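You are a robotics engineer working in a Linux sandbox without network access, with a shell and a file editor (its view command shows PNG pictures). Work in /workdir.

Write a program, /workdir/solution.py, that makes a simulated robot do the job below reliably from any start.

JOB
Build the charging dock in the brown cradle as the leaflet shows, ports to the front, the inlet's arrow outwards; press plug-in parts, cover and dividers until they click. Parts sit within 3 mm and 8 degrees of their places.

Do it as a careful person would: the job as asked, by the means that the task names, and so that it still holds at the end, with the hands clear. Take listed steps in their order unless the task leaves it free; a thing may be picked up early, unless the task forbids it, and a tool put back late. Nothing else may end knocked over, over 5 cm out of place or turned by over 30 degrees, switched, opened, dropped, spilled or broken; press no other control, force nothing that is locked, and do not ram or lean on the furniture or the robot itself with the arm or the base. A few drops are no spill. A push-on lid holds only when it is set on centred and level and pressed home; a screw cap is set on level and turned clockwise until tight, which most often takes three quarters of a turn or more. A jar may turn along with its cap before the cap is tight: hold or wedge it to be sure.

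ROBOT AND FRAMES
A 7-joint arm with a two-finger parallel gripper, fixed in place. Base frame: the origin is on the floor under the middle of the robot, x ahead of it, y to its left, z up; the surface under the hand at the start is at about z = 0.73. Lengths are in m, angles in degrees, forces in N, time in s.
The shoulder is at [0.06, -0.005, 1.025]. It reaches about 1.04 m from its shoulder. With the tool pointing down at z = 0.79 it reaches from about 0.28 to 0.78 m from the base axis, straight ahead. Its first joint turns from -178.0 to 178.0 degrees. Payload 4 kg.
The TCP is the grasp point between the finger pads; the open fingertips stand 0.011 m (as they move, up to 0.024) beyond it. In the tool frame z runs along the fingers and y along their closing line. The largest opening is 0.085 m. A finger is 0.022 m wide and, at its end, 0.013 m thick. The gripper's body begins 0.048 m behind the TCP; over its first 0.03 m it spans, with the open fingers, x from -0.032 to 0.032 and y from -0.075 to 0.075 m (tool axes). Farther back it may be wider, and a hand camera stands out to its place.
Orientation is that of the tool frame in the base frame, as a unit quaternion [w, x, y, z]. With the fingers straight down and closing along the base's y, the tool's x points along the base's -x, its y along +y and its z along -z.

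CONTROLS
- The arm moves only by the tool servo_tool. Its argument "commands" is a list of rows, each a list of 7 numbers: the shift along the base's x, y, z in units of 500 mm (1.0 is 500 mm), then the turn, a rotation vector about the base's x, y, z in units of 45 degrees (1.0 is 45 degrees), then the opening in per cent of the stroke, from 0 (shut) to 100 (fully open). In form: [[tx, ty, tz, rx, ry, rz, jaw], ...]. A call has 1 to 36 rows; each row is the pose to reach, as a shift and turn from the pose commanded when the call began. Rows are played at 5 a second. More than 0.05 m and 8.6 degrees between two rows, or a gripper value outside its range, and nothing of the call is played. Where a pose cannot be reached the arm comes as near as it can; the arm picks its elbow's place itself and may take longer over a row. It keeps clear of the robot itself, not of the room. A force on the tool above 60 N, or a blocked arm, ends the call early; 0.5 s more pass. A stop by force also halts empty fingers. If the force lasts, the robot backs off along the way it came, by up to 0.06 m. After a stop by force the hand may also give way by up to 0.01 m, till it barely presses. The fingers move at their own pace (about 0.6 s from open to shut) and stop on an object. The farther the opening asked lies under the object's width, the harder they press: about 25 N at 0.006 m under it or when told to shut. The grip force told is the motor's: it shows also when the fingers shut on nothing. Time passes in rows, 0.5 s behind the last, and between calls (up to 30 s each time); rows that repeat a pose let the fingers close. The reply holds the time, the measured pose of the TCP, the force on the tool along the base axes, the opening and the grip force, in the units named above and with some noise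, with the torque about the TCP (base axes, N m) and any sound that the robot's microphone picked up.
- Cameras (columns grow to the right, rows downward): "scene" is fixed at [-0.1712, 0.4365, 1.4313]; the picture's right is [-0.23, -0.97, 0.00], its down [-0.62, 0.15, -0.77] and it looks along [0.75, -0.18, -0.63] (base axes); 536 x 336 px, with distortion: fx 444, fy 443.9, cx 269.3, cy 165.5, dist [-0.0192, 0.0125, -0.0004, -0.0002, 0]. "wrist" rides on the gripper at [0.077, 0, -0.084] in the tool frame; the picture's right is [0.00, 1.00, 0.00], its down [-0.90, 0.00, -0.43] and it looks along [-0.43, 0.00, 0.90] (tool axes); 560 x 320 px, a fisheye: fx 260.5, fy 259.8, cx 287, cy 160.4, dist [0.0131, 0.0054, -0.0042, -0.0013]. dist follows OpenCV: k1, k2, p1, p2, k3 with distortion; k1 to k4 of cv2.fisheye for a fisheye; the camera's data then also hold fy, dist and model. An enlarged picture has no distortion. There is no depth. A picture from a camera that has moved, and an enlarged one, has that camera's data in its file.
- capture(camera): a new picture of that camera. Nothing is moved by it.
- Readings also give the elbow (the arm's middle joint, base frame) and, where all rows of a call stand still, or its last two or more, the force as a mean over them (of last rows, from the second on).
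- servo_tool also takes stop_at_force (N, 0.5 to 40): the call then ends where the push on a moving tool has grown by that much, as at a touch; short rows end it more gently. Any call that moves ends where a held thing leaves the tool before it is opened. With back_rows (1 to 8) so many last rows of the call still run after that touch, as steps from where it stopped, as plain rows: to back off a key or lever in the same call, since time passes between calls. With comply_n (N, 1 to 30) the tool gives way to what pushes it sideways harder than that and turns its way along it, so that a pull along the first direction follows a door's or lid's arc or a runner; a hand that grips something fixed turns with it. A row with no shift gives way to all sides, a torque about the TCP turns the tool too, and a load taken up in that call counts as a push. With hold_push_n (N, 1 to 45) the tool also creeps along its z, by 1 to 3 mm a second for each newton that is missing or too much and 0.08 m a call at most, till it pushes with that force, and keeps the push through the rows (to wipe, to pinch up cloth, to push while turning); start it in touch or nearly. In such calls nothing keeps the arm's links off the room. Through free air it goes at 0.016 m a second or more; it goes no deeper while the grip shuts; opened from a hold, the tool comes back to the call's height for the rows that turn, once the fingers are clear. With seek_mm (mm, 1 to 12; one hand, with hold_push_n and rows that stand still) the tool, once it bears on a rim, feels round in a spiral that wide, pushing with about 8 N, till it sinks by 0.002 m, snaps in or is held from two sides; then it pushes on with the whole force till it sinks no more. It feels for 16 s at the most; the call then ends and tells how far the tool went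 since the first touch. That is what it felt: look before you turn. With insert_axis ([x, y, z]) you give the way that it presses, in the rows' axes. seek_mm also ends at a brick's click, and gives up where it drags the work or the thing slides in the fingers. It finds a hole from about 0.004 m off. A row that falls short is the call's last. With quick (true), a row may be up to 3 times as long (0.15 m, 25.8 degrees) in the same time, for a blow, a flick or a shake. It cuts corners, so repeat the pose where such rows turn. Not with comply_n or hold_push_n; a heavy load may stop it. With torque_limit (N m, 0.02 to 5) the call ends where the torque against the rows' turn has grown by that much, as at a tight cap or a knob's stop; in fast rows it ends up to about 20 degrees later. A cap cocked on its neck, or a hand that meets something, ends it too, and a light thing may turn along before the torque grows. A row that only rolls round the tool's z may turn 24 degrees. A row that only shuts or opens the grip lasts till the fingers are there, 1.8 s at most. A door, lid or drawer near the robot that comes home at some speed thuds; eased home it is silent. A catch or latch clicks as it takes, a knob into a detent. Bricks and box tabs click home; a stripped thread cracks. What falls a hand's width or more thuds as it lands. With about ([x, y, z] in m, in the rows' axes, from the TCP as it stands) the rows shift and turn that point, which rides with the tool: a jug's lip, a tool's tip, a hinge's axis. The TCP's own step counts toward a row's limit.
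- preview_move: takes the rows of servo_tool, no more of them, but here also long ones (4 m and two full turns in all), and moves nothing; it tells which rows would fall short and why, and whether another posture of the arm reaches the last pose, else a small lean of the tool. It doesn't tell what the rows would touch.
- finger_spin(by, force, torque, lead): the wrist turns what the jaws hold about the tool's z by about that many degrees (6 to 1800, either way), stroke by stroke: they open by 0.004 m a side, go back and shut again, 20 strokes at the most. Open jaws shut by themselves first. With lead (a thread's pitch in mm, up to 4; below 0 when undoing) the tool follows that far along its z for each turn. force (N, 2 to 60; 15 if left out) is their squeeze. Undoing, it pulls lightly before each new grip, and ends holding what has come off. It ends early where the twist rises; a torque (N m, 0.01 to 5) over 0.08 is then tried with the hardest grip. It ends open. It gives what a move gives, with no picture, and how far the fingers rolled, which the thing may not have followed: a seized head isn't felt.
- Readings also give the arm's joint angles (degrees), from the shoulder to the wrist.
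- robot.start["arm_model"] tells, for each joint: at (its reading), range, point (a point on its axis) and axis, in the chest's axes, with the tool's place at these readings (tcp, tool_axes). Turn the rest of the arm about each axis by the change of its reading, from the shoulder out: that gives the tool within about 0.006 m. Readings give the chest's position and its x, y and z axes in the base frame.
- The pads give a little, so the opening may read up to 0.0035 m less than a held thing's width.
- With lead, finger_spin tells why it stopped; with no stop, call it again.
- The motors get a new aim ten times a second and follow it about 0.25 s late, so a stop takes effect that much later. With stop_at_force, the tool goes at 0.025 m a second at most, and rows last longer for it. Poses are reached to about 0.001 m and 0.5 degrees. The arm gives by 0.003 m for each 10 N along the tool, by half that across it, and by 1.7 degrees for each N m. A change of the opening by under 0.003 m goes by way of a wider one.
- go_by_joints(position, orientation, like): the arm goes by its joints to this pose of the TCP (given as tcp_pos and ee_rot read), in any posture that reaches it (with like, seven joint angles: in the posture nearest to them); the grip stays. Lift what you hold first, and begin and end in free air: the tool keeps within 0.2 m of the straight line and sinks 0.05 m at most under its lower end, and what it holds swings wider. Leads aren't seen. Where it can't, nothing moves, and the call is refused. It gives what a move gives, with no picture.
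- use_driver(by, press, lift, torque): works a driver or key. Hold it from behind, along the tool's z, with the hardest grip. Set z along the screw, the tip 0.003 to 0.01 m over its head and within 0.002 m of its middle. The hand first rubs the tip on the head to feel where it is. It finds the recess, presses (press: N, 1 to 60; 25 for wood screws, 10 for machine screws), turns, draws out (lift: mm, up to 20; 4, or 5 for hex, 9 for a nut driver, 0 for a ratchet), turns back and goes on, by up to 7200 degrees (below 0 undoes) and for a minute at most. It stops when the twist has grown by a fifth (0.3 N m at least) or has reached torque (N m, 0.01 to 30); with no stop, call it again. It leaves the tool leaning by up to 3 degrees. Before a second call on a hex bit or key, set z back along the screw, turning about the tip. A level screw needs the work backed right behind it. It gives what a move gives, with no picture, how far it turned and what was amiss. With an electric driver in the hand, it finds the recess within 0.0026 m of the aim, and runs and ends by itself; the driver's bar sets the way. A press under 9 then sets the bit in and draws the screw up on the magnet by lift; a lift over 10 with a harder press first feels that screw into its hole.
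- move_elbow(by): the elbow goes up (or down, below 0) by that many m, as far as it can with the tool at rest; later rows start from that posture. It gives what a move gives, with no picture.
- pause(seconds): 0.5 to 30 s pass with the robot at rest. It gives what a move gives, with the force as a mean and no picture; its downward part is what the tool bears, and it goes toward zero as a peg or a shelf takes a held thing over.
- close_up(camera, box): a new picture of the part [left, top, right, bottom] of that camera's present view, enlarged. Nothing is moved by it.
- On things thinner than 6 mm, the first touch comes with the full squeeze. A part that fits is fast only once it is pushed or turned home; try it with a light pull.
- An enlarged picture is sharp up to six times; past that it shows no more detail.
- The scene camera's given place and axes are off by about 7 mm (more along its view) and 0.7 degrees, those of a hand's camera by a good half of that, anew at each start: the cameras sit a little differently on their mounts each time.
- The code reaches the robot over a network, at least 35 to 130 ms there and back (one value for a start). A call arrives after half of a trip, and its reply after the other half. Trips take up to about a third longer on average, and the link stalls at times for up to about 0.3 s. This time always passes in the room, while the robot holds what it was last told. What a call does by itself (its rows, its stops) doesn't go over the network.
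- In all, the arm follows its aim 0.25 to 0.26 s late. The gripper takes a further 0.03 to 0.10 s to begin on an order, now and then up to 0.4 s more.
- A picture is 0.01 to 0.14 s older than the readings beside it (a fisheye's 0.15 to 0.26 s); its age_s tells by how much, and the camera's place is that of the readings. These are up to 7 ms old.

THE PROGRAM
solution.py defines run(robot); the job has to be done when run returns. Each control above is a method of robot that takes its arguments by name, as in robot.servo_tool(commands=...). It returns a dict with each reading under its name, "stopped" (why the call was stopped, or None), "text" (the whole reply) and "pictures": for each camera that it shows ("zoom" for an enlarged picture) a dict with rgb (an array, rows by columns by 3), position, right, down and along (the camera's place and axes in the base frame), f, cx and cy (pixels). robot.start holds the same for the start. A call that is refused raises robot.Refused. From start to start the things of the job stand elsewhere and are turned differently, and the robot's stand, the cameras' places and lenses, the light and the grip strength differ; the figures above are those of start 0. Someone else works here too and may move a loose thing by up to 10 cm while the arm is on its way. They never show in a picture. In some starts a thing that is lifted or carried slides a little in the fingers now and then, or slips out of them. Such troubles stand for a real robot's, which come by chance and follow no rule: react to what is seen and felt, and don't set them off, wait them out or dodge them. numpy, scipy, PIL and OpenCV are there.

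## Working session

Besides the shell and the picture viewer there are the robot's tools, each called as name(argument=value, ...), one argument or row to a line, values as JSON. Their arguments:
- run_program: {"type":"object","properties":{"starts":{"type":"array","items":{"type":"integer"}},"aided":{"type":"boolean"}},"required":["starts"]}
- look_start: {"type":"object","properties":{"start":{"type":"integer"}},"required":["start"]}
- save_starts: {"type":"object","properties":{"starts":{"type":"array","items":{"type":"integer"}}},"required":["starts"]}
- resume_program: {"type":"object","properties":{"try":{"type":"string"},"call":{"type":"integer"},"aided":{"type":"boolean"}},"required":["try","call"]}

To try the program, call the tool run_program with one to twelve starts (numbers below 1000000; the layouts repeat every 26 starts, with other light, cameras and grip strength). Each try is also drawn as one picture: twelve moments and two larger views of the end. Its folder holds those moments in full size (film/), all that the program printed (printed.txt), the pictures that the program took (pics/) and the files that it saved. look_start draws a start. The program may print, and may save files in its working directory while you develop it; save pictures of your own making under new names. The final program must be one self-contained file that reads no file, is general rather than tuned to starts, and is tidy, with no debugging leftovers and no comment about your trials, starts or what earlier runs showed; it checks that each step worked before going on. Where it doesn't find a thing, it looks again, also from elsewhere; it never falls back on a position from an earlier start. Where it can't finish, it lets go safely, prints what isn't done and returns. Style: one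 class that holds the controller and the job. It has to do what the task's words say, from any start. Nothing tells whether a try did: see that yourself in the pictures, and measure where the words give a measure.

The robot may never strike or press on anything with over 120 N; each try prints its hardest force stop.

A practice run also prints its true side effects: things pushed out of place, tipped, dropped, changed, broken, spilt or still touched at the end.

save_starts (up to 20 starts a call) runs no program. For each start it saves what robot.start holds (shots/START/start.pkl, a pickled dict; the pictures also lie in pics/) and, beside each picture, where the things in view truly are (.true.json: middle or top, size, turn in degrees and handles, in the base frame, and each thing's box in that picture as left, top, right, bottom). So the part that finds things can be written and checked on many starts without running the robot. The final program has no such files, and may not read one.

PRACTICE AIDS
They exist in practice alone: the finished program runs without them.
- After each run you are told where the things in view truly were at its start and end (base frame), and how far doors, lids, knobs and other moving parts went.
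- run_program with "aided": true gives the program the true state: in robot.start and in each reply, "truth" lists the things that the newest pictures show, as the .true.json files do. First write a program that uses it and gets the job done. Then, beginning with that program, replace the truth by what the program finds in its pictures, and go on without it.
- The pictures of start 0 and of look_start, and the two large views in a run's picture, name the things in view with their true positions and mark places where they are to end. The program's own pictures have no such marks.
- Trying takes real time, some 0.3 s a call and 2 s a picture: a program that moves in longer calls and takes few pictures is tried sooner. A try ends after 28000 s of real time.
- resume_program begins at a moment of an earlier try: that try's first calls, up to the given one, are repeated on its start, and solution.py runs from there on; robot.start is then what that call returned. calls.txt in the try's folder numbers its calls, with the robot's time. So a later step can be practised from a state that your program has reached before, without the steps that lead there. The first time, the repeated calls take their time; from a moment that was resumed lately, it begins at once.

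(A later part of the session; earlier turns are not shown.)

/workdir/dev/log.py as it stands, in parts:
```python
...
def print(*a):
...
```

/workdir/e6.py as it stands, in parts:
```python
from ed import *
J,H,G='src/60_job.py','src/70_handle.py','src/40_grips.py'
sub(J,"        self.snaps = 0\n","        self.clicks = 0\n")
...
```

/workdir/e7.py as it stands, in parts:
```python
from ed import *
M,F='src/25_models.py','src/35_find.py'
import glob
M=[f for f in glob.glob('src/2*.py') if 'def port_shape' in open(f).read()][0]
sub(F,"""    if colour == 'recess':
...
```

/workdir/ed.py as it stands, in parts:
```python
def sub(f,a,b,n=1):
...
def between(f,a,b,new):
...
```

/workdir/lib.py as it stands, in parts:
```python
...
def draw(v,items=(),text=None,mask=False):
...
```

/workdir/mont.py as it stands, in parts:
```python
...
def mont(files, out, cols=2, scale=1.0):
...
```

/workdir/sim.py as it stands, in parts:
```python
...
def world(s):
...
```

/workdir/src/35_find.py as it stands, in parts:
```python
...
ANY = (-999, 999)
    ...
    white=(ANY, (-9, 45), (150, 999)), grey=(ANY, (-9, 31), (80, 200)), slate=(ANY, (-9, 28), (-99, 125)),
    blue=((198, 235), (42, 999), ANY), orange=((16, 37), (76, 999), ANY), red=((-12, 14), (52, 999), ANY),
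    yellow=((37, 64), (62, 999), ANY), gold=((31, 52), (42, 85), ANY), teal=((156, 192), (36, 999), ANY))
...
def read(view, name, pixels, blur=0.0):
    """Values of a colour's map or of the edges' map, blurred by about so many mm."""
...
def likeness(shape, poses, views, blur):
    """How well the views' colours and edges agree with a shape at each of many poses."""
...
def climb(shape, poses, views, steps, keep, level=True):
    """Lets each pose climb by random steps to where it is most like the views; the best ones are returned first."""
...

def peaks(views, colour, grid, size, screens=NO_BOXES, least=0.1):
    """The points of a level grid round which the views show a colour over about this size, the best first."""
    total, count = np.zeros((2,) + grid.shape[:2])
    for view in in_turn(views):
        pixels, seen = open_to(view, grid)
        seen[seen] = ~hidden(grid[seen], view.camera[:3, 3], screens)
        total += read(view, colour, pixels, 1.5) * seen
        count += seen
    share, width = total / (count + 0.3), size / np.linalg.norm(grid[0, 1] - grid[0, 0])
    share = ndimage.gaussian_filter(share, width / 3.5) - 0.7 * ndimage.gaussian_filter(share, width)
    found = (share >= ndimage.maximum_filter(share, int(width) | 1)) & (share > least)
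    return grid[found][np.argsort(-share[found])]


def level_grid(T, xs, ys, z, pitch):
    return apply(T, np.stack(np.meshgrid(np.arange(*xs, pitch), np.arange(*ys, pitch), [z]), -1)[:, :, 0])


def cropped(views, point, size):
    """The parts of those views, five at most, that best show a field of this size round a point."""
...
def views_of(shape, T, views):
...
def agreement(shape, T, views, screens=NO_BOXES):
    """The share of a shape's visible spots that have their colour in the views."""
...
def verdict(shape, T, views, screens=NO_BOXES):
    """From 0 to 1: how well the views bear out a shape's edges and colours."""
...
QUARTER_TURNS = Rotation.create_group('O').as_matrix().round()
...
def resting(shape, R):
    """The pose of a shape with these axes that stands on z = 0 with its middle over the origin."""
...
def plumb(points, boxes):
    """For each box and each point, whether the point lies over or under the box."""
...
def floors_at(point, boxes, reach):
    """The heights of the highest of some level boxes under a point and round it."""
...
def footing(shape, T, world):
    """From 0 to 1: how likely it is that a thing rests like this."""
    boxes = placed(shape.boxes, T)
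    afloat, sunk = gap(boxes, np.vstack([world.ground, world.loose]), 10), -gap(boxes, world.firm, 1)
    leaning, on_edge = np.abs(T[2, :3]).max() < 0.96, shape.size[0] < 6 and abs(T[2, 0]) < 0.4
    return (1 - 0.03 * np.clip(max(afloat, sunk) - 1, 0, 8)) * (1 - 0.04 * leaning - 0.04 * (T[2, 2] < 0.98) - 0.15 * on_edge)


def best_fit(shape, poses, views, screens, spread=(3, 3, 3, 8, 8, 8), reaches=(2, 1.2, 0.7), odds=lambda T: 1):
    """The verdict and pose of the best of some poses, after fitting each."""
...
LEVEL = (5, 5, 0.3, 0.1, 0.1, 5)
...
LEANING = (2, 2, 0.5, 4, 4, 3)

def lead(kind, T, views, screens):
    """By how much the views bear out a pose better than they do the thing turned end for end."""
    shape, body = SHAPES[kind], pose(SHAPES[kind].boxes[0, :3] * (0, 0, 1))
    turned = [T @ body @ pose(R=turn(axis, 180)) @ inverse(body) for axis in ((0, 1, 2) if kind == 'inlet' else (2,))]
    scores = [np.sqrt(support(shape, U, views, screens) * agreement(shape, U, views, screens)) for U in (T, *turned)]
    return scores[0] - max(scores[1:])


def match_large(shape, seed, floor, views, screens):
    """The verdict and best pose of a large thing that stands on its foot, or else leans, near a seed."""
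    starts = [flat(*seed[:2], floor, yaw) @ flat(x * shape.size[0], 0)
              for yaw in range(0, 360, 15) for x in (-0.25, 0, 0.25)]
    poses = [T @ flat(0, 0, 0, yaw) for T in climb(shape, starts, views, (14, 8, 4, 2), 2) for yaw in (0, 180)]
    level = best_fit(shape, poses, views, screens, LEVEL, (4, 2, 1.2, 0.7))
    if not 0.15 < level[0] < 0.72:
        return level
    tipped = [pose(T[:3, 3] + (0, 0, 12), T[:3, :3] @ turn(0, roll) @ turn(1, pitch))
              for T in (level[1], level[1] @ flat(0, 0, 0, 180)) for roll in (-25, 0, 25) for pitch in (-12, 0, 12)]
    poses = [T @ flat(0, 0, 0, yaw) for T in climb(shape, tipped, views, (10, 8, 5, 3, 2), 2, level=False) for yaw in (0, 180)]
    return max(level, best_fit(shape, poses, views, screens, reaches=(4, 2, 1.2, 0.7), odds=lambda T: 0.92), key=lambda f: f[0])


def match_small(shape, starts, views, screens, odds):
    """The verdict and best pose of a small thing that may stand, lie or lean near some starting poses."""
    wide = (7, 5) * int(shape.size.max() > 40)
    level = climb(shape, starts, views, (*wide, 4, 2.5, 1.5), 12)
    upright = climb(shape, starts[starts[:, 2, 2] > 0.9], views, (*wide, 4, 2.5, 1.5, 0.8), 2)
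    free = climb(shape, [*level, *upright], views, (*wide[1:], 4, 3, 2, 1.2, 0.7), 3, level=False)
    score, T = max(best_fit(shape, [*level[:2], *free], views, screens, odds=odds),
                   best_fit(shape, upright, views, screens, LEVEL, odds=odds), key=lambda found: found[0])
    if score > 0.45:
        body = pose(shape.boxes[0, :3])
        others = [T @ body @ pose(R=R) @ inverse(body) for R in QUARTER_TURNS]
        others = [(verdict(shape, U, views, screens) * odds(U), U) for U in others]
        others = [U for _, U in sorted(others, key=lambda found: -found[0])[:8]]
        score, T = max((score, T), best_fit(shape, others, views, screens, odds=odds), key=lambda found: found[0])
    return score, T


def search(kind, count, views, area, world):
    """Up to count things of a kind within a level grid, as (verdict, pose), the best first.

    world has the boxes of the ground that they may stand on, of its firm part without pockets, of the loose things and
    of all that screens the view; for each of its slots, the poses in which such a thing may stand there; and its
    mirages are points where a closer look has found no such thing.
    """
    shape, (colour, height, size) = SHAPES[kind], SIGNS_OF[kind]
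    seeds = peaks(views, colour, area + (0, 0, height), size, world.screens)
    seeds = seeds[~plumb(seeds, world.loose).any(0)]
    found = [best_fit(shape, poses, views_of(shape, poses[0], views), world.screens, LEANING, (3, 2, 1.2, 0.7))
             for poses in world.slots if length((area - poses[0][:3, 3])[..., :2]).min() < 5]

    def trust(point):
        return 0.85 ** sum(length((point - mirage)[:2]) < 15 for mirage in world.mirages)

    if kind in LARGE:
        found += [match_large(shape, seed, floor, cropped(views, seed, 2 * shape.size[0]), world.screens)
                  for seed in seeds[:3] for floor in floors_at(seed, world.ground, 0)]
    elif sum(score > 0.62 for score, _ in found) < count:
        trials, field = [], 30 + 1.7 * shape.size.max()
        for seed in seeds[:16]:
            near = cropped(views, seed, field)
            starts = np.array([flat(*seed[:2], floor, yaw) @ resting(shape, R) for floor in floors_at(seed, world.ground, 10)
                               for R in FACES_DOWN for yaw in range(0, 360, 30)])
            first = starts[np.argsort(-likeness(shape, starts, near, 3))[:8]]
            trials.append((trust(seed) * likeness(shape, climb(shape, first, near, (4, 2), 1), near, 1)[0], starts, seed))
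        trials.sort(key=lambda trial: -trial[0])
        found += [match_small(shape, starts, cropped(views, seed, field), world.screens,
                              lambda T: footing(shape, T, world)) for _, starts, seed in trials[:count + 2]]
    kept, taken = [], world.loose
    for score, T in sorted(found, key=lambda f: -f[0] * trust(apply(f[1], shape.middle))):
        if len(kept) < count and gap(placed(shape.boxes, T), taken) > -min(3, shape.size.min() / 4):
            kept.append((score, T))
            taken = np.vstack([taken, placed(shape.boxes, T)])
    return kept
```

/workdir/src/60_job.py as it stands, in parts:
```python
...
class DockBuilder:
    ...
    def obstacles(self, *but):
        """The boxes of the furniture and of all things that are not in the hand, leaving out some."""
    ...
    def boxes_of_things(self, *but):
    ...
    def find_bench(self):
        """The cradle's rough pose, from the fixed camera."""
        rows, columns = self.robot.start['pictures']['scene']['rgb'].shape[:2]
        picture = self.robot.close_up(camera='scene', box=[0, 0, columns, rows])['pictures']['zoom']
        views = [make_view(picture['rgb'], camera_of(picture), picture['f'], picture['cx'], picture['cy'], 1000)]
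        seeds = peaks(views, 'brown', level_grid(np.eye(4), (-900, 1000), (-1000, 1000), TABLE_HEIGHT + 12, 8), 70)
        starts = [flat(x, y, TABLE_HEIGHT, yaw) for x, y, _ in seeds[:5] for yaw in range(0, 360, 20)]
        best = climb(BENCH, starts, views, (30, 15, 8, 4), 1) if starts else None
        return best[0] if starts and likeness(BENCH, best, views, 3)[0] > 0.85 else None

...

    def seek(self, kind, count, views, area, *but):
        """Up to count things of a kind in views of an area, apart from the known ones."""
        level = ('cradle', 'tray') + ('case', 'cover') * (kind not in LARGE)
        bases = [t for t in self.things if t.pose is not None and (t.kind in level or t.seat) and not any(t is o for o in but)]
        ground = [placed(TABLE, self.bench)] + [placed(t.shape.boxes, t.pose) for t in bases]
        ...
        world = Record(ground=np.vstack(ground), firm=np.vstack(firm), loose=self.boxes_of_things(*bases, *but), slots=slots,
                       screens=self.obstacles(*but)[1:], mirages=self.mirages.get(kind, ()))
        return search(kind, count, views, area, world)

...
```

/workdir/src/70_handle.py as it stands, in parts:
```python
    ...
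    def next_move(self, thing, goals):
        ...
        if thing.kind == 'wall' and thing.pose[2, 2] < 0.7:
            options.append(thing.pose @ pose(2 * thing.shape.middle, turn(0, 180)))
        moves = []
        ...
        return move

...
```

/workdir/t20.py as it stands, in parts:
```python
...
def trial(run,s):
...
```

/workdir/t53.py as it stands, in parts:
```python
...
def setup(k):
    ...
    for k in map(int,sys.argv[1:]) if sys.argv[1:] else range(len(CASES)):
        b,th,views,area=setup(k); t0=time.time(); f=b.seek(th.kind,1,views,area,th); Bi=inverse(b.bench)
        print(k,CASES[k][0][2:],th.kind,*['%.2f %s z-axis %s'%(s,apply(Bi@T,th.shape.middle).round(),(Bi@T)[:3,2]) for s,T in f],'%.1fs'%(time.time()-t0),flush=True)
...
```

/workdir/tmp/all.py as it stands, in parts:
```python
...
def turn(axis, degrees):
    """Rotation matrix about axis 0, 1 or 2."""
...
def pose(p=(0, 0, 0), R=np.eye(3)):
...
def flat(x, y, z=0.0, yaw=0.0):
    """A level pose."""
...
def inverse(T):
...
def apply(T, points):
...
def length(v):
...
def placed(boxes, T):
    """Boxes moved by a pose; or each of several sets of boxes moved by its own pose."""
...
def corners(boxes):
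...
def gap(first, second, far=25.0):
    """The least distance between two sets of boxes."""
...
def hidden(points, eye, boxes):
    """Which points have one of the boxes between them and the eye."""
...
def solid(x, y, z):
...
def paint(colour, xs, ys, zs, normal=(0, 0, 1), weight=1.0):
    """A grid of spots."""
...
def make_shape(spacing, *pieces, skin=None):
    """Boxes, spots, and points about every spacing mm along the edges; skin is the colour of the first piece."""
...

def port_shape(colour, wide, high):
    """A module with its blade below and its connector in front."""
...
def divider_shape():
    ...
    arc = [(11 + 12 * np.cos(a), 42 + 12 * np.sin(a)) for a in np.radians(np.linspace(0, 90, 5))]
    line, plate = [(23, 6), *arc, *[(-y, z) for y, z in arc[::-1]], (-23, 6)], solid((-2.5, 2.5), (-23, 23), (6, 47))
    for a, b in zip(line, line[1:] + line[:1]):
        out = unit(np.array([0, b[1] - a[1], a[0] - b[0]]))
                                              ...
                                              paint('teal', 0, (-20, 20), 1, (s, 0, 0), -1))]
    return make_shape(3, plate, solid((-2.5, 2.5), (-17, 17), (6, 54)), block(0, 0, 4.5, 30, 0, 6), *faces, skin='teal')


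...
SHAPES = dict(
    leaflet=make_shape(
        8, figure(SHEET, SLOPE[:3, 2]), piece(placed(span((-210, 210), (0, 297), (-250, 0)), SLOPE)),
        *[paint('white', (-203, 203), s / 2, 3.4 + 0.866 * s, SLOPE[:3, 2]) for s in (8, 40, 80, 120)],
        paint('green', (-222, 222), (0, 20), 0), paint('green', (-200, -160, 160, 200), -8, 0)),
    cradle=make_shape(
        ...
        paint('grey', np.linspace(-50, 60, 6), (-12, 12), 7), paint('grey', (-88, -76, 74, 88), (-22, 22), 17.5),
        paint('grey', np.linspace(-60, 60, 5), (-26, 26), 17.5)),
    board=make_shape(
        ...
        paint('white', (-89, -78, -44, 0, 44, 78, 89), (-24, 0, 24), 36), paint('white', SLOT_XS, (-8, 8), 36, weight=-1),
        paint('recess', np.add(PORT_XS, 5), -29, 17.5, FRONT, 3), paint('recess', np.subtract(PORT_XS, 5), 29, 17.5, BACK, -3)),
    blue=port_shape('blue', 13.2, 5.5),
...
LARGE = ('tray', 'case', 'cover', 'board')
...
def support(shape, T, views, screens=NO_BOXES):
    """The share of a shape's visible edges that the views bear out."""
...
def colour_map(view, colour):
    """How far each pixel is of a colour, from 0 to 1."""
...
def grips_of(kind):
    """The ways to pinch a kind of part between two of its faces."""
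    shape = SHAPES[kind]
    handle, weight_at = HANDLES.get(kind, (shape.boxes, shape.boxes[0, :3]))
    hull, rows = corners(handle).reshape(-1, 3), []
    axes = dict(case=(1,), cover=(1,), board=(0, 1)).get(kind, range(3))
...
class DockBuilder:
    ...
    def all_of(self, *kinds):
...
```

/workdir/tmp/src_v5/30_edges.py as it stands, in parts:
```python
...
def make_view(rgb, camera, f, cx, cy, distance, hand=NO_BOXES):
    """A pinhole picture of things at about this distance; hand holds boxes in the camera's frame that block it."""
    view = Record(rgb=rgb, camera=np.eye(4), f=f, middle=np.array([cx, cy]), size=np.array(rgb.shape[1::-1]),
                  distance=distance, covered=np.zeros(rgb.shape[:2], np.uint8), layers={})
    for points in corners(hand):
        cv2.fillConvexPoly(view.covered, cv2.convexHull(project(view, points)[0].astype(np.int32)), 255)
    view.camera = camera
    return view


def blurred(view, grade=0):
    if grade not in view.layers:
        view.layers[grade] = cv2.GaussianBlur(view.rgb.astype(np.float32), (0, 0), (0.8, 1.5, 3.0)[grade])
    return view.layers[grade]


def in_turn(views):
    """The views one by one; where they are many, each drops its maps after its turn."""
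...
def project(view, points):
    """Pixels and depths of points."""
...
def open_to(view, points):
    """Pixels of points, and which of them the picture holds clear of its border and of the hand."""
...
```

View /workdir/tmp/a.png

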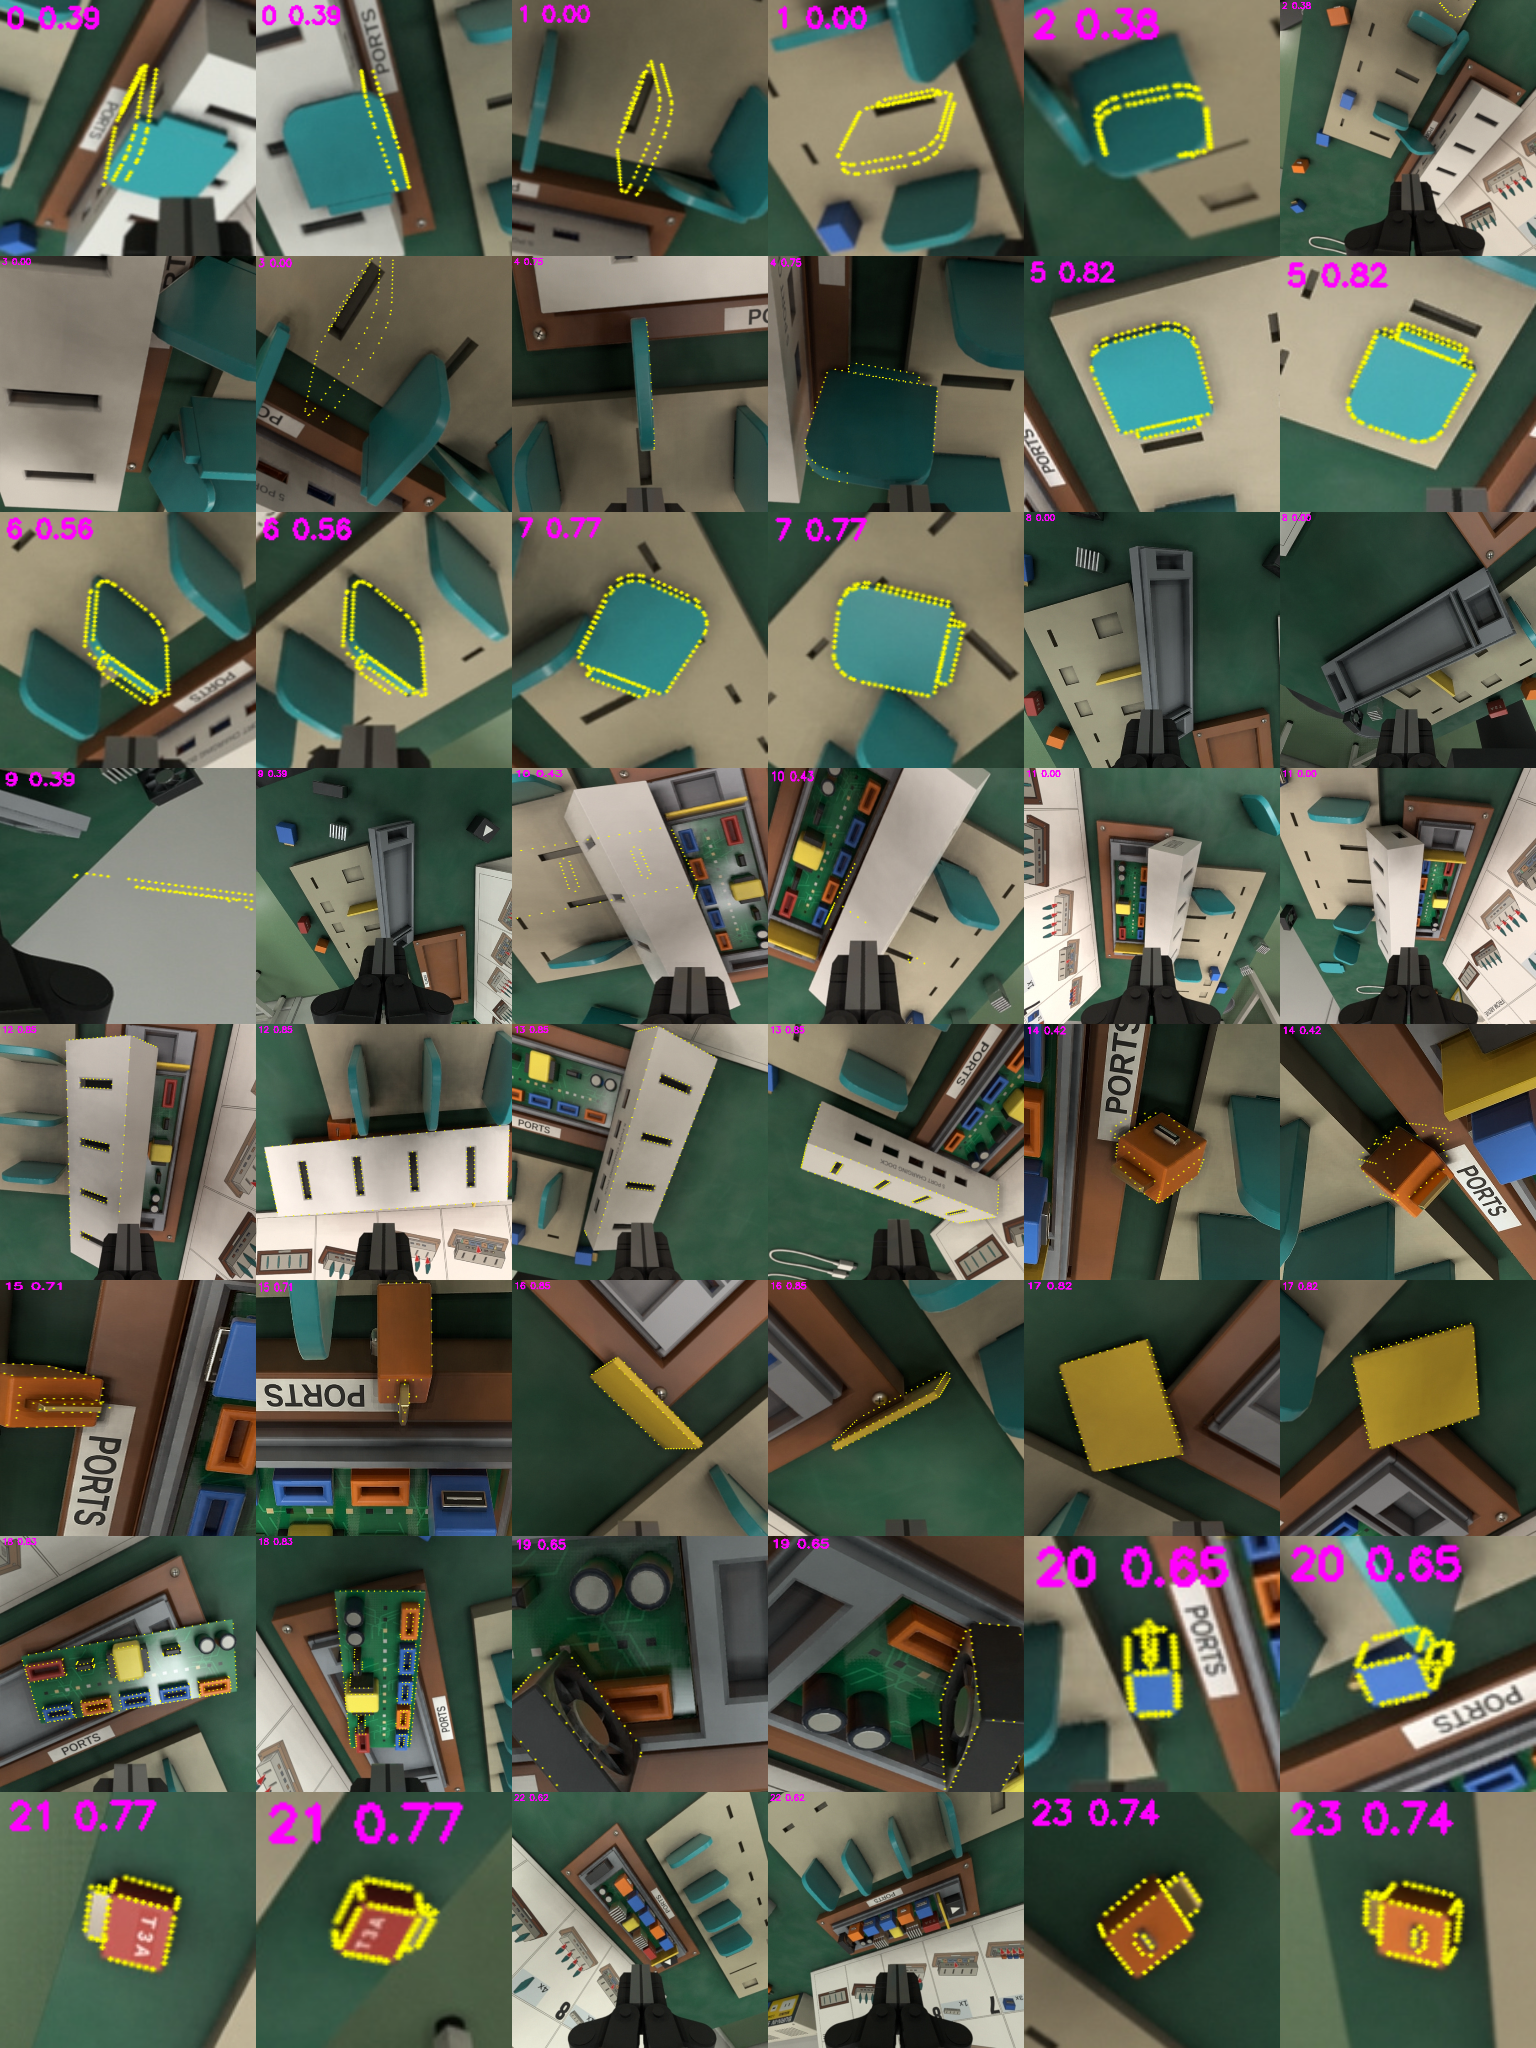

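```bash
cd /workdir; cat > e8.py <<'EOF'
from ed import *
import glob
F,E,J='src/35_find.py','src/30_edges.py','src/60_job.py'
M=[f for f in glob.glob('src/2*.py') if 'def port_shape' in open(f).read()][0]
sub(M,"solid((-2.5, 2.5), (-23, 23), (6, 47))\n","solid((-2.5, 2.5), (-17, 17), (6, 54))\n")
sub(M,"make_shape(3, plate, solid((-2.5, 2.5), (-17, 17), (6, 54)),","make_shape(3, plate, solid((-2.5, 2.5), (-23, 23), (6, 47)),")
sub(M,"""        paint('grey', np.linspace(-60, 60, 5), (-26, 26), 17.5)),""","""        paint('grey', np.linspace(-60, 60, 5), (-26, 26), 17.5),
        *[paint('steel', np.linspace(-85, 85, 7), 29 * s, 5.5, (0, s, 0), 0.7) for s in SIDES]),""")
sub(M,"""        paint('recess', np.add(PORT_XS, 5), -29,""","""        *[paint('pale', (-88, -72, 72, 88), 29 * s, (5, 31), (0, s, 0), 0.7) for s in SIDES],
        paint('recess', np.add(PORT_XS, 5), -29,""")
sub(F,"""    blue=((198""","""    pale=(ANY, (-9, 40), (90, 999)), steel=(ANY, (-9, 31), (45, 200)),
    blue=((198""")
sub(E,"""    view = Record(rgb=rgb, camera=np.eye(4), f=f, middle=np.array([cx, cy]), size=np.array(rgb.shape[1::-1]),
                  distance=distance, covered=np.zeros(rgb.shape[:2], np.uint8), layers={})
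    for points in corners(hand):
        cv2.fillConvexPoly(view.covered, cv2.convexHull(project(view, points)[0].astype(np.int32)), 255)
    view.camera = camera
    return view
""","""    view = Record(rgb=rgb, camera=np.eye(4), f=f, middle=np.array([cx, cy]), size=np.array(rgb.shape[1::-1]),
                  distance=distance, covered=np.zeros(rgb.shape[:2], np.uint8), layers={})
    view = masked(view, hand)
    view.camera = camera
    return view


def masked(view, boxes):
    \"\"\"A copy of a view in which what some boxes cover does not count.\"\"\"
    covered = view.covered.copy()
    for pixels, depth in zip(*project(view, corners(boxes))):
        if depth.max() > 1:
            cv2.fillConvexPoly(covered, cv2.convexHull(pixels.astype(np.int32)), 255)
    return Record(**{**vars(view), 'covered': covered})
""")
between(F,"def peaks(","def level_grid(",'''def peaks(views, colour, area, heights, size, screens=NO_BOXES):
    """The points at some heights over a level grid round which the views show a colour over about this size, the best first."""
    grid = area + np.outer(heights, (0, 0, 1))[:, None, None]
    total, count = np.zeros((2,) + grid.shape[:3])
    for view in in_turn(views):
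        pixels, seen = open_to(view, grid)
        for level, clear in zip(grid, seen):
            clear[clear] = ~hidden(level[clear], view.camera[:3, 3], screens)
        total += read(view, colour, pixels, 1.5) * seen
        count += seen
    share, width = total / (count + (0.3 if len(grid) == 1 else 1)), size / length(area[0, 1] - area[0, 0]) * np.array([0, 1, 1])
    share = ndimage.gaussian_filter(share, width / 3.5) - 0.7 * ndimage.gaussian_filter(share, width)
    found = (share >= ndimage.maximum_filter(share, (width + (3, 0, 0)).astype(int) | 1)) & (share > 0.1 / np.sqrt(len(grid)))
    return grid[found][np.argsort(-share[found])]


''')
sub(J,"peaks(views, 'brown', level_grid(np.eye(4), (-900, 1000), (-1000, 1000), TABLE_HEIGHT + 12, 8), 70)","peaks(views, 'brown', level_grid(np.eye(4), (-900, 1000), (-1000, 1000), TABLE_HEIGHT, 8), [12], 70)")
between(F,"def match_small(","def search(",'''def righted(shape, found, views, screens, odds):
    """The best verdict and pose of a small thing, after trying its body turned onto each of its other faces."""
    if found[0] < 0.3:
        return found
    body = pose(shape.boxes[0, :3])
    others = [found[1] @ body @ pose(R=R) @ inverse(body) for R in QUARTER_TURNS]
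    others = sorted(others, key=lambda T: -verdict(shape, T, views, screens) * odds(T))[:8]
    return max(found, best_fit(shape, others, views, screens, reaches=(3, 2, 1.2, 0.7), odds=odds), key=lambda f: f[0])


def match_small(shape, starts, views, screens, odds):
    """The verdict and best pose of a small thing that may stand, lie or lean near some starting poses."""
    wide = (7, 5) * int(shape.size.max() > 40)
    level = climb(shape, starts, views, (*wide, 4, 2.5, 1.5), 12)
    upright = climb(shape, starts[starts[:, 2, 2] > 0.9], views, (*wide, 4, 2.5, 1.5, 0.8), 2)
    free = climb(shape, [*level, *upright], views, (*wide[1:], 4, 3, 2, 1.2, 0.7), 3, level=False)
    found = max(best_fit(shape, [*level[:2], *free], views, screens, odds=odds),
                best_fit(shape, upright, views, screens, LEVEL, odds=odds), key=lambda f: f[0])
    return righted(shape, found, views, screens, odds)


def match_tumbled(kind, seed, views, screens, odds):
    """The verdict and best pose of a thing that may lie any way near a seed."""
    shape, chance, large = SHAPES[kind], np.random.default_rng(0), kind in LARGE
    R = Rotation.from_quat(chance.normal(size=(40000 if large else 2500, 4))).as_matrix()
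    R = R[(np.abs(R[:, 2, 0]) < 0.4) & (R[:, 2, 2] > -0.2)] if large else R
    step = np.sqrt(shape.size.max()) * (0.7 if large else 0.85)
    starts = np.tile(np.eye(4), (len(R), 1, 1))
    starts[:, :3, :3] = R
    starts[:, :3, 3] = seed - R @ shape.middle + chance.normal(size=(len(R), 3)) * ((22, 22, 10) if large else step)
    scores = np.concatenate([likeness(shape, part, views, 0.7 * step) for part in np.array_split(starts, len(R) // 1000)])
    poses = climb(shape, starts[np.argsort(-scores)[:128]], views, np.geomspace(step, 1, 7), 4, level=False)
    if large:
        return best_fit(shape, [T @ flat(0, 0, 0, yaw) for T in poses for yaw in (0, 180)], views, screens, reaches=(4, 2, 1.2, 0.7), odds=odds)
    return righted(shape, best_fit(shape, poses, views, screens, odds=odds), views, screens, odds)


''')
between(F,"def search(",None,'''def search(kind, count, views, area, world):
    """Up to count things of a kind within a level grid, as (verdict, pose), the best first.

    world has the boxes of the ground that they may stand on, of its firm part without pockets, of the loose things and
    of all that screens the view; for each of its slots, the poses in which such a thing may stand there; its mirages
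    are points where a closer look has found no such thing, and its hints are points where one may have fallen.
    """
    shape, (colour, height, size) = SHAPES[kind], SIGNS_OF[kind]
    field = 2 * shape.size[0] if kind in LARGE else 30 + 1.7 * shape.size.max()

    def trust(point):
        return 0.85 ** sum(length((point - mirage)[:2]) < 15 for mirage in world.mirages)

    def odds(T):
        return footing(shape, T, world)

    def sifted(found):
        kept, taken = [], world.loose
        for score, T in sorted(found, key=lambda f: -f[0] * trust(apply(f[1], shape.middle))):
            if len(kept) < count and gap(placed(shape.boxes, T), taken) > -min(3, shape.size.min() / 4):
                kept.append((score, T))
                taken = np.vstack([taken, placed(shape.boxes, T)])
        return kept

    def sure(found):
        return [T for score, T in sifted(found) if score > 0.68]

    found = [best_fit(shape, poses, views_of(shape, poses[0], views), world.screens, LEANING, (3, 2, 1.2, 0.7))
             for poses in world.slots if length((area - poses[0][:3, 3])[..., :2]).min() < 5]
    if len(sure(found)) < count:
        seeds = peaks(views, colour, area, [height], size, world.screens)
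        seeds = seeds[~plumb(seeds, world.loose).any(0)]
        if kind in LARGE:
            found += [match_large(shape, seed, floor, cropped(views, seed, field), world.screens, odds)
                      for seed in seeds[:3] for floor in floors_at(seed, world.ground, 0)]
        else:
            trials = []
            for seed in seeds[:16]:
                near = cropped(views, seed, field)
                starts = np.array([flat(*seed[:2], floor, yaw) @ resting(shape, R) for floor in floors_at(seed, world.ground, 10)
                                   for R in FACES_DOWN for yaw in range(0, 360, 30)])
                first = starts[np.argsort(-likeness(shape, starts, near, 3))[:8]]
                trials.append((trust(seed) * likeness(shape, climb(shape, first, near, (4, 2), 1), near, 1)[0], starts, seed))
            trials.sort(key=lambda trial: -trial[0])
            found += [match_small(shape, starts, cropped(views, seed, field), world.screens, odds) for _, starts, seed in trials[:count + 2]]
    if len(sure(found)) < count and kind != 'tray':
        views = [masked(view, np.vstack([NO_BOXES] + [placed(shape.boxes, T) for T in sure(found)])) for view in views]
        seeds = peaks(views, colour, area, range(8, 72, 9), size, world.screens)
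        seeds = [apply(T, shape.middle) for _, T in sifted(found)[len(sure(found)):][:1]] + world.hints + list(seeds[:count + 2])
        for seed in seeds:
            if len(sure(found)) < count:
                found.append(match_tumbled(kind, seed, cropped(views, seed, field), world.screens, odds))
    return sifted(found)
''')
between(F,"def match_large(","def righted(",'''def match_large(shape, seed, floor, views, screens, odds):
    """The verdict and best pose of a large thing that stands on its foot near a seed."""
    starts = [flat(*seed[:2], floor, yaw) @ flat(x * shape.size[0], 0)
              for yaw in range(0, 360, 15) for x in (-0.25, 0, 0.25)]
    poses = [T @ flat(0, 0, 0, yaw) for T in climb(shape, starts, views, (14, 8, 4, 2), 2) for yaw in (0, 180)]
    return best_fit(shape, poses, views, screens, LEVEL, (4, 2, 1.2, 0.7), odds)


''')
sub(J,'''screens=self.obstacles(*but)[1:], mirages=self.mirages.get(kind, ()))
        return search(kind, count, views, area, world)''','''screens=self.obstacles(*but)[1:], mirages=self.mirages.get(kind, ()), hints=list(hints))
        alike = self.boxes_of_things(*but, *(t for t in self.things if t.kind != kind))
        return search(kind, count, [masked(view, alike) for view in views], area, world)''')
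sub(J,"def seek(self, kind, count, views, area, *but):","def seek(self, kind, count, views, area, *but, hints=()):")
sub('t53.py',"f=b.seek(th.kind,1,views,area,th)","f=b.seek(th.kind,1,views,area,th,hints=[np.r_[area.reshape(-1,3).mean(0)[:2],b.bench[2,3]+30]] if th.kind in LARGE else ())")
EOF
python3 e8.py; python3 t53.py
```

```text
0 4_start9 divider 0.74 [-33. -17.  58.] z-axis [ 1.   -0.02  0.01] 5.7s
1 4_start4 divider 0.48 [-106.  -64.   26.] z-axis [ 0.88 -0.32  0.33] 8.0s
2 4_start4 divider 0.58 [  4. -58.  37.] z-axis [-0.01  0.56  0.83] 11.9s
3 4_start4 divider 0.19 [ -1. -76.   5.] z-axis [ 0.44  0.86 -0.25] 3.7s
4 4_start4 divider 0.75 [-62. -57.  40.] z-axis [0.01 0.12 0.99] 4.4s
5 3_start11 divider 0.82 [  23. -106.   16.] z-axis [1.   0.01 0.01] 3.3s
6 3_start13 divider 0.69 [  -9. -110.   35.] z-axis [-0.01 -0.    1.  ] 7.5s
7 3_start13 divider 0.77 [ -32. -146.   16.] z-axis [ 0.5  -0.87 -0.  ] 3.0s
8 4_start16 case 5.2s
9 4_start16 case 0.72 [-207.  -51.   26.] z-axis [0.13 0.66 0.74] 4.7s
10 4_start10 cover 0.47 [ -30. -119.   15.] z-axis [-0.99 -0.04 -0.16] 9.4s
11 4_start10 cover 0.88 [  8. -50.  45.] z-axis [ 0.    0.88 -0.47] 5.5s
12 4_start10 cover 0.85 [ 19. -35.  45.] z-axis [-0.   -0.56  0.83] 3.9s
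13 4_start4 cover 0.65 [105. -39.  29.] z-axis [ 0.43 -0.01  0.9 ] 7.9s
14 4_start17 orange 0.76 [-25. -52.  22.] z-axis [-0.   -0.62 -0.79] 3.6s
15 4_start17 orange 0.75 [-25. -52.  22.] z-axis [ 0.01 -0.65 -0.76] 2.2s
16 4_start4 wall 0.85 [-113.  -38.   15.] z-axis [0.44 0.01 0.9 ] 2.2s
17 4_start4 wall 0.82 [-120.  -39.   13.] z-axis [0.54 0.79 0.28] 1.7s
18 4_start9 board 0.90 [56. -5. 34.] z-axis [-0. -0.  1.] 2.8s
19 4_start16 fan 0.73 [ 45. -15.  41.] z-axis [0.02 0.07 1.  ] 7.0s
20 4_start14 blue 0.65 [ 14. -58.   9.] z-axis [ 0.98 -0.2   0.03] 10.2s
21 4_start14 fuse 0.77 [-112. -219.    5.] z-axis [-0.15  0.99  0.03] 2.0s
22 4_start15 cover 0.50 [ 0. 41. 47.] z-axis [-0.02  0.96  0.28] 13.9s
23 3_start4 orange 0.74 [ -53. -205.    8.] z-axis [0.19 0.98 0.  ] 4.4s
```

View /workdir/tmp/a.png

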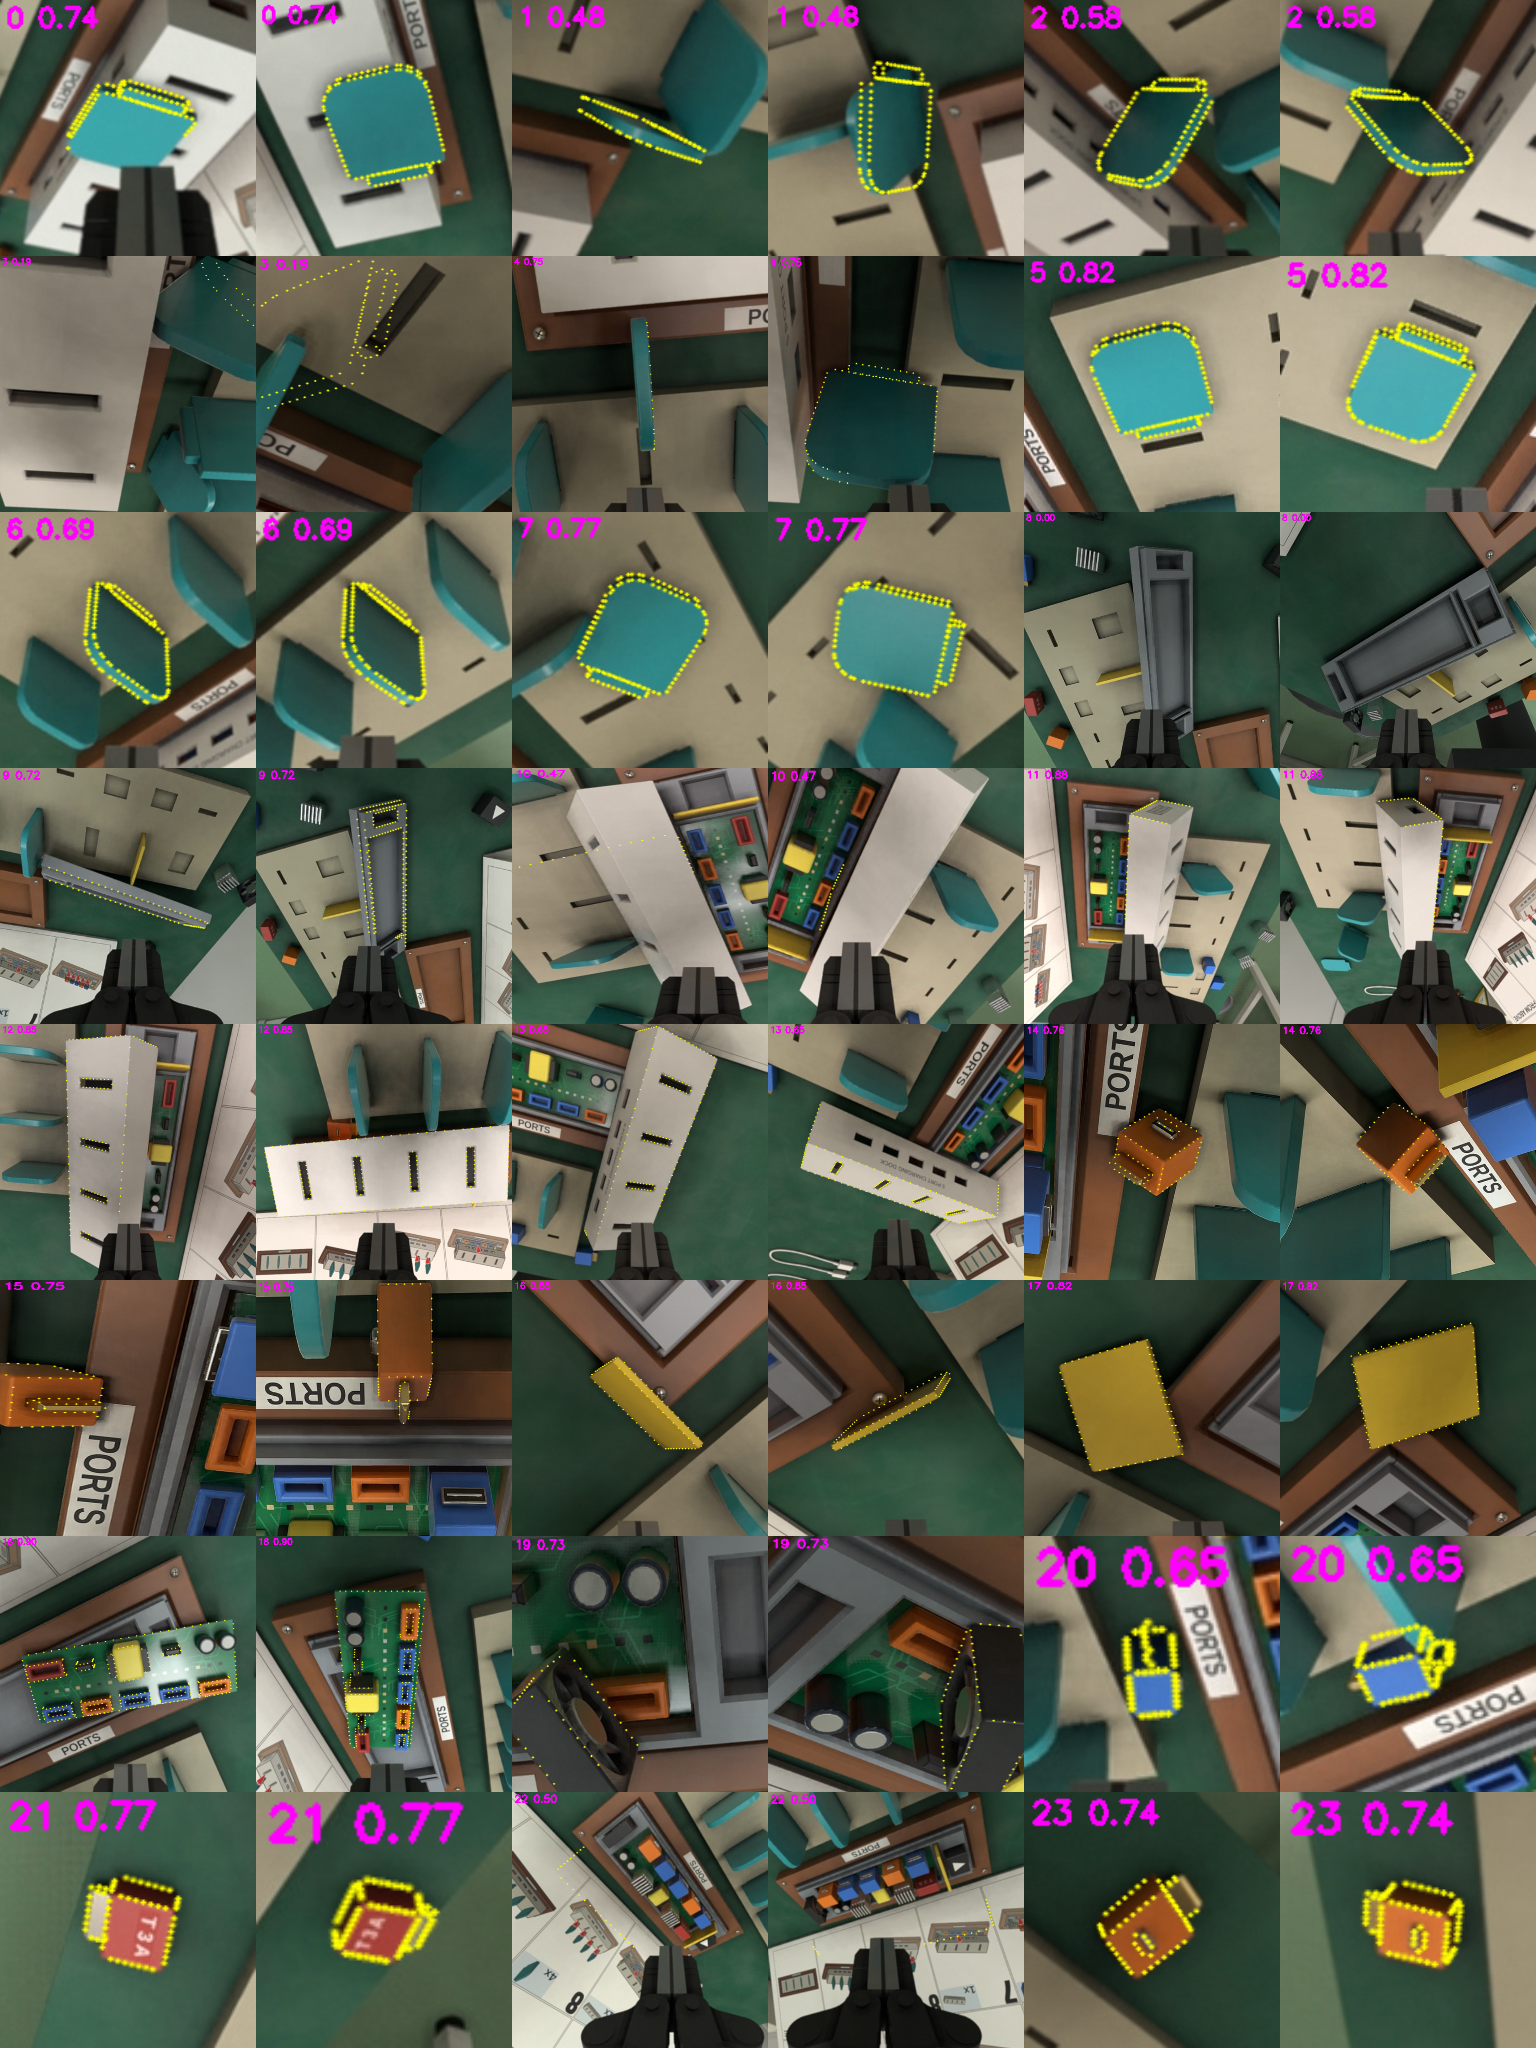

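```bash
cd /workdir; cat > e9.py <<'EOF'
from ed import *
F='src/35_find.py'
sub(F,"""    if large:
        return best_fit(shape, [T @ flat(0, 0, 0, yaw) for T in poses for yaw in (0, 180)], views, screens, reaches=(4, 2, 1.2, 0.7), odds=odds)
""","""    if large:
        poses = [T if T[2, 2] > -0.2 else flipped(shape, T, 0) for T in poses]
        return best_fit(shape, poses + [flipped(shape, T, 2) for T in poses], views, screens, reaches=(4, 2, 1.2, 0.7), odds=odds)
""")
sub(F,"""    shape, body = SHAPES[kind], pose(SHAPES[kind].boxes[0, :3] * (0, 0, 1))
    turned = [T @ body @ pose(R=turn(axis, 180)) @ inverse(body) for axis in ((0, 1, 2) if kind == 'inlet' else (2,))]
""","""    shape = SHAPES[kind]
    turned = [flipped(shape, T, axis) for axis in ((0, 1, 2) if kind == 'inlet' else (2,))]
""")
sub(F,"def lead(",'''def flipped(shape, T, axis):
    """The pose in which a thing's body takes the same room, turned half round one of its axes."""
    body = flat(0, 0, shape.boxes[0, 2])
    return T @ body @ pose(R=turn(axis, 180)) @ inverse(body)


def lead(''')
sub(F,"""-gap(boxes, world.firm, 1)
""","""-gap(boxes, world.firm, 1) * (shape is not SHAPES['cover'])
""")
sub('src/70_handle.py',"thing.pose @ pose(2 * thing.shape.middle, turn(0, 180))","flipped(thing.shape, thing.pose, 0)")
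EOF
python3 e9.py; cat > t56.py <<'EOF'
from t53 import *
import lib
for k in map(int,sys.argv[1:]):
    b,th,views,area=setup(k); W={}
    def s2(kind,count,vs,area,world): W.update(v=vs,w=world); return _s(kind,count,vs,area,world)
    _s=lib.search; lib.search=s2
    f=b.seek(th.kind,1,views,area,th,hints=[np.r_[area.reshape(-1,3).mean(0)[:2],b.bench[2,3]+30]] if th.kind in LARGE else ()); lib.search=_s
    for s,T in f:
        sh=th.shape
        for vs in (W['v'],views):
            vs=views_of(sh,T,vs); a,c,v=support(sh,T,vs,W['w'].screens),agreement(sh,T,vs,W['w'].screens),verdict(sh,T,vs,W['w'].screens)
            print(k,'%.2f support %.2f agree %.2f contrast %.2f verdict %.2f odds %.2f'%(s,a,c,v**3/a/c,v,footing(sh,T,W['w'])),(inverse(b.bench)@T)[:3,2], gap(placed(sh.boxes,T),W['w'].ground),gap(placed(sh.boxes,T),W['w'].firm))
EOF
python3 t56.py 1 2 6 11 13 20 9
```

```text
1 0.48 support 0.35 agree 0.73 contrast 0.44 verdict 0.48 odds 0.91 [ 0.88 -0.32  0.33] -1.4474908378155042 -1.4474908378155042
1 0.48 support 0.34 agree 0.76 contrast 0.42 verdict 0.48 odds 0.91 [ 0.88 -0.32  0.33] -1.4474908378155042 -1.4474908378155042
2 0.58 support 0.69 agree 0.87 contrast 0.71 verdict 0.75 odds 0.77 [-0.01  0.56  0.83] -0.9677826392608431 -0.17495037448393802
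2 0.58 support 0.69 agree 0.87 contrast 0.71 verdict 0.75 odds 0.77 [-0.01  0.56  0.83] -0.9677826392608431 -0.17495037448393802
6 0.69 support 0.77 agree 0.89 contrast 0.78 verdict 0.81 odds 0.85 [-0.01 -0.    1.  ] -6.3641568250725395 7.551708766768884
6 0.69 support 0.77 agree 0.89 contrast 0.78 verdict 0.81 odds 0.85 [-0.01 -0.    1.  ] -6.3641568250725395 7.551708766768884
11 0.83 support 0.84 agree 0.97 contrast 0.90 verdict 0.90 odds 0.92 [-0.   -0.89  0.46] -0.08222445223314168 0.2782643294576559
11 0.83 support 0.84 agree 0.97 contrast 0.90 verdict 0.90 odds 0.92 [-0.   -0.89  0.46] -0.08222445223314168 0.2782643294576559
13 0.85 support 0.87 agree 0.98 contrast 0.93 verdict 0.93 odds 0.92 [ 0.43 -0.01  0.9 ] -9.445612169083795 -9.260718336839233
13 0.85 support 0.87 agree 0.98 contrast 0.93 verdict 0.93 odds 0.92 [ 0.43 -0.01  0.9 ] -9.445612169083795 -9.260718336839233
20 0.65 support 0.52 agree 0.74 contrast 0.83 verdict 0.68 odds 0.96 [ 0.98 -0.2   0.03] -0.5365022140388653 -0.5365022140388653
20 0.65 support 0.52 agree 0.74 contrast 0.83 verdict 0.68 odds 0.96 [ 0.98 -0.2   0.03] -0.5365022140388653 -0.5365022140388653
9 0.72 support 0.79 agree 0.78 contrast 0.79 verdict 0.79 odds 0.92 [0.13 0.66 0.74] 0.01472681713519819 0.01472681713519819
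9 0.72 support 0.79 agree 0.78 contrast 0.79 verdict 0.79 odds 0.92 [0.13 0.66 0.74] 0.01472681713519819 0.01472681713519819
```

```bash
cd /workdir; cat > t57.py <<'EOF'
from t53 import *
b,th,views,area=setup(1); f=b.seek(th.kind,1,views,area,th); T=f[0][1]; ims=[]
for v in views:
    c=cropped([v],apply(T,th.shape.middle),130)[0]
    ims.append(cv2.resize(draw(c,[(t.shape,t.pose) for t in b.all_of('divider') if t.pose is not None],mask=True),(400,400))); ims.append(cv2.resize((255*colour_map(c,'teal')).astype(np.uint8),(400,400))[...,None].repeat(3,2))
mont(ims[::2]+ims[1::2],'tmp/a.png',3,1)
EOF
python3 t57.py
```

```text
(no output)
```

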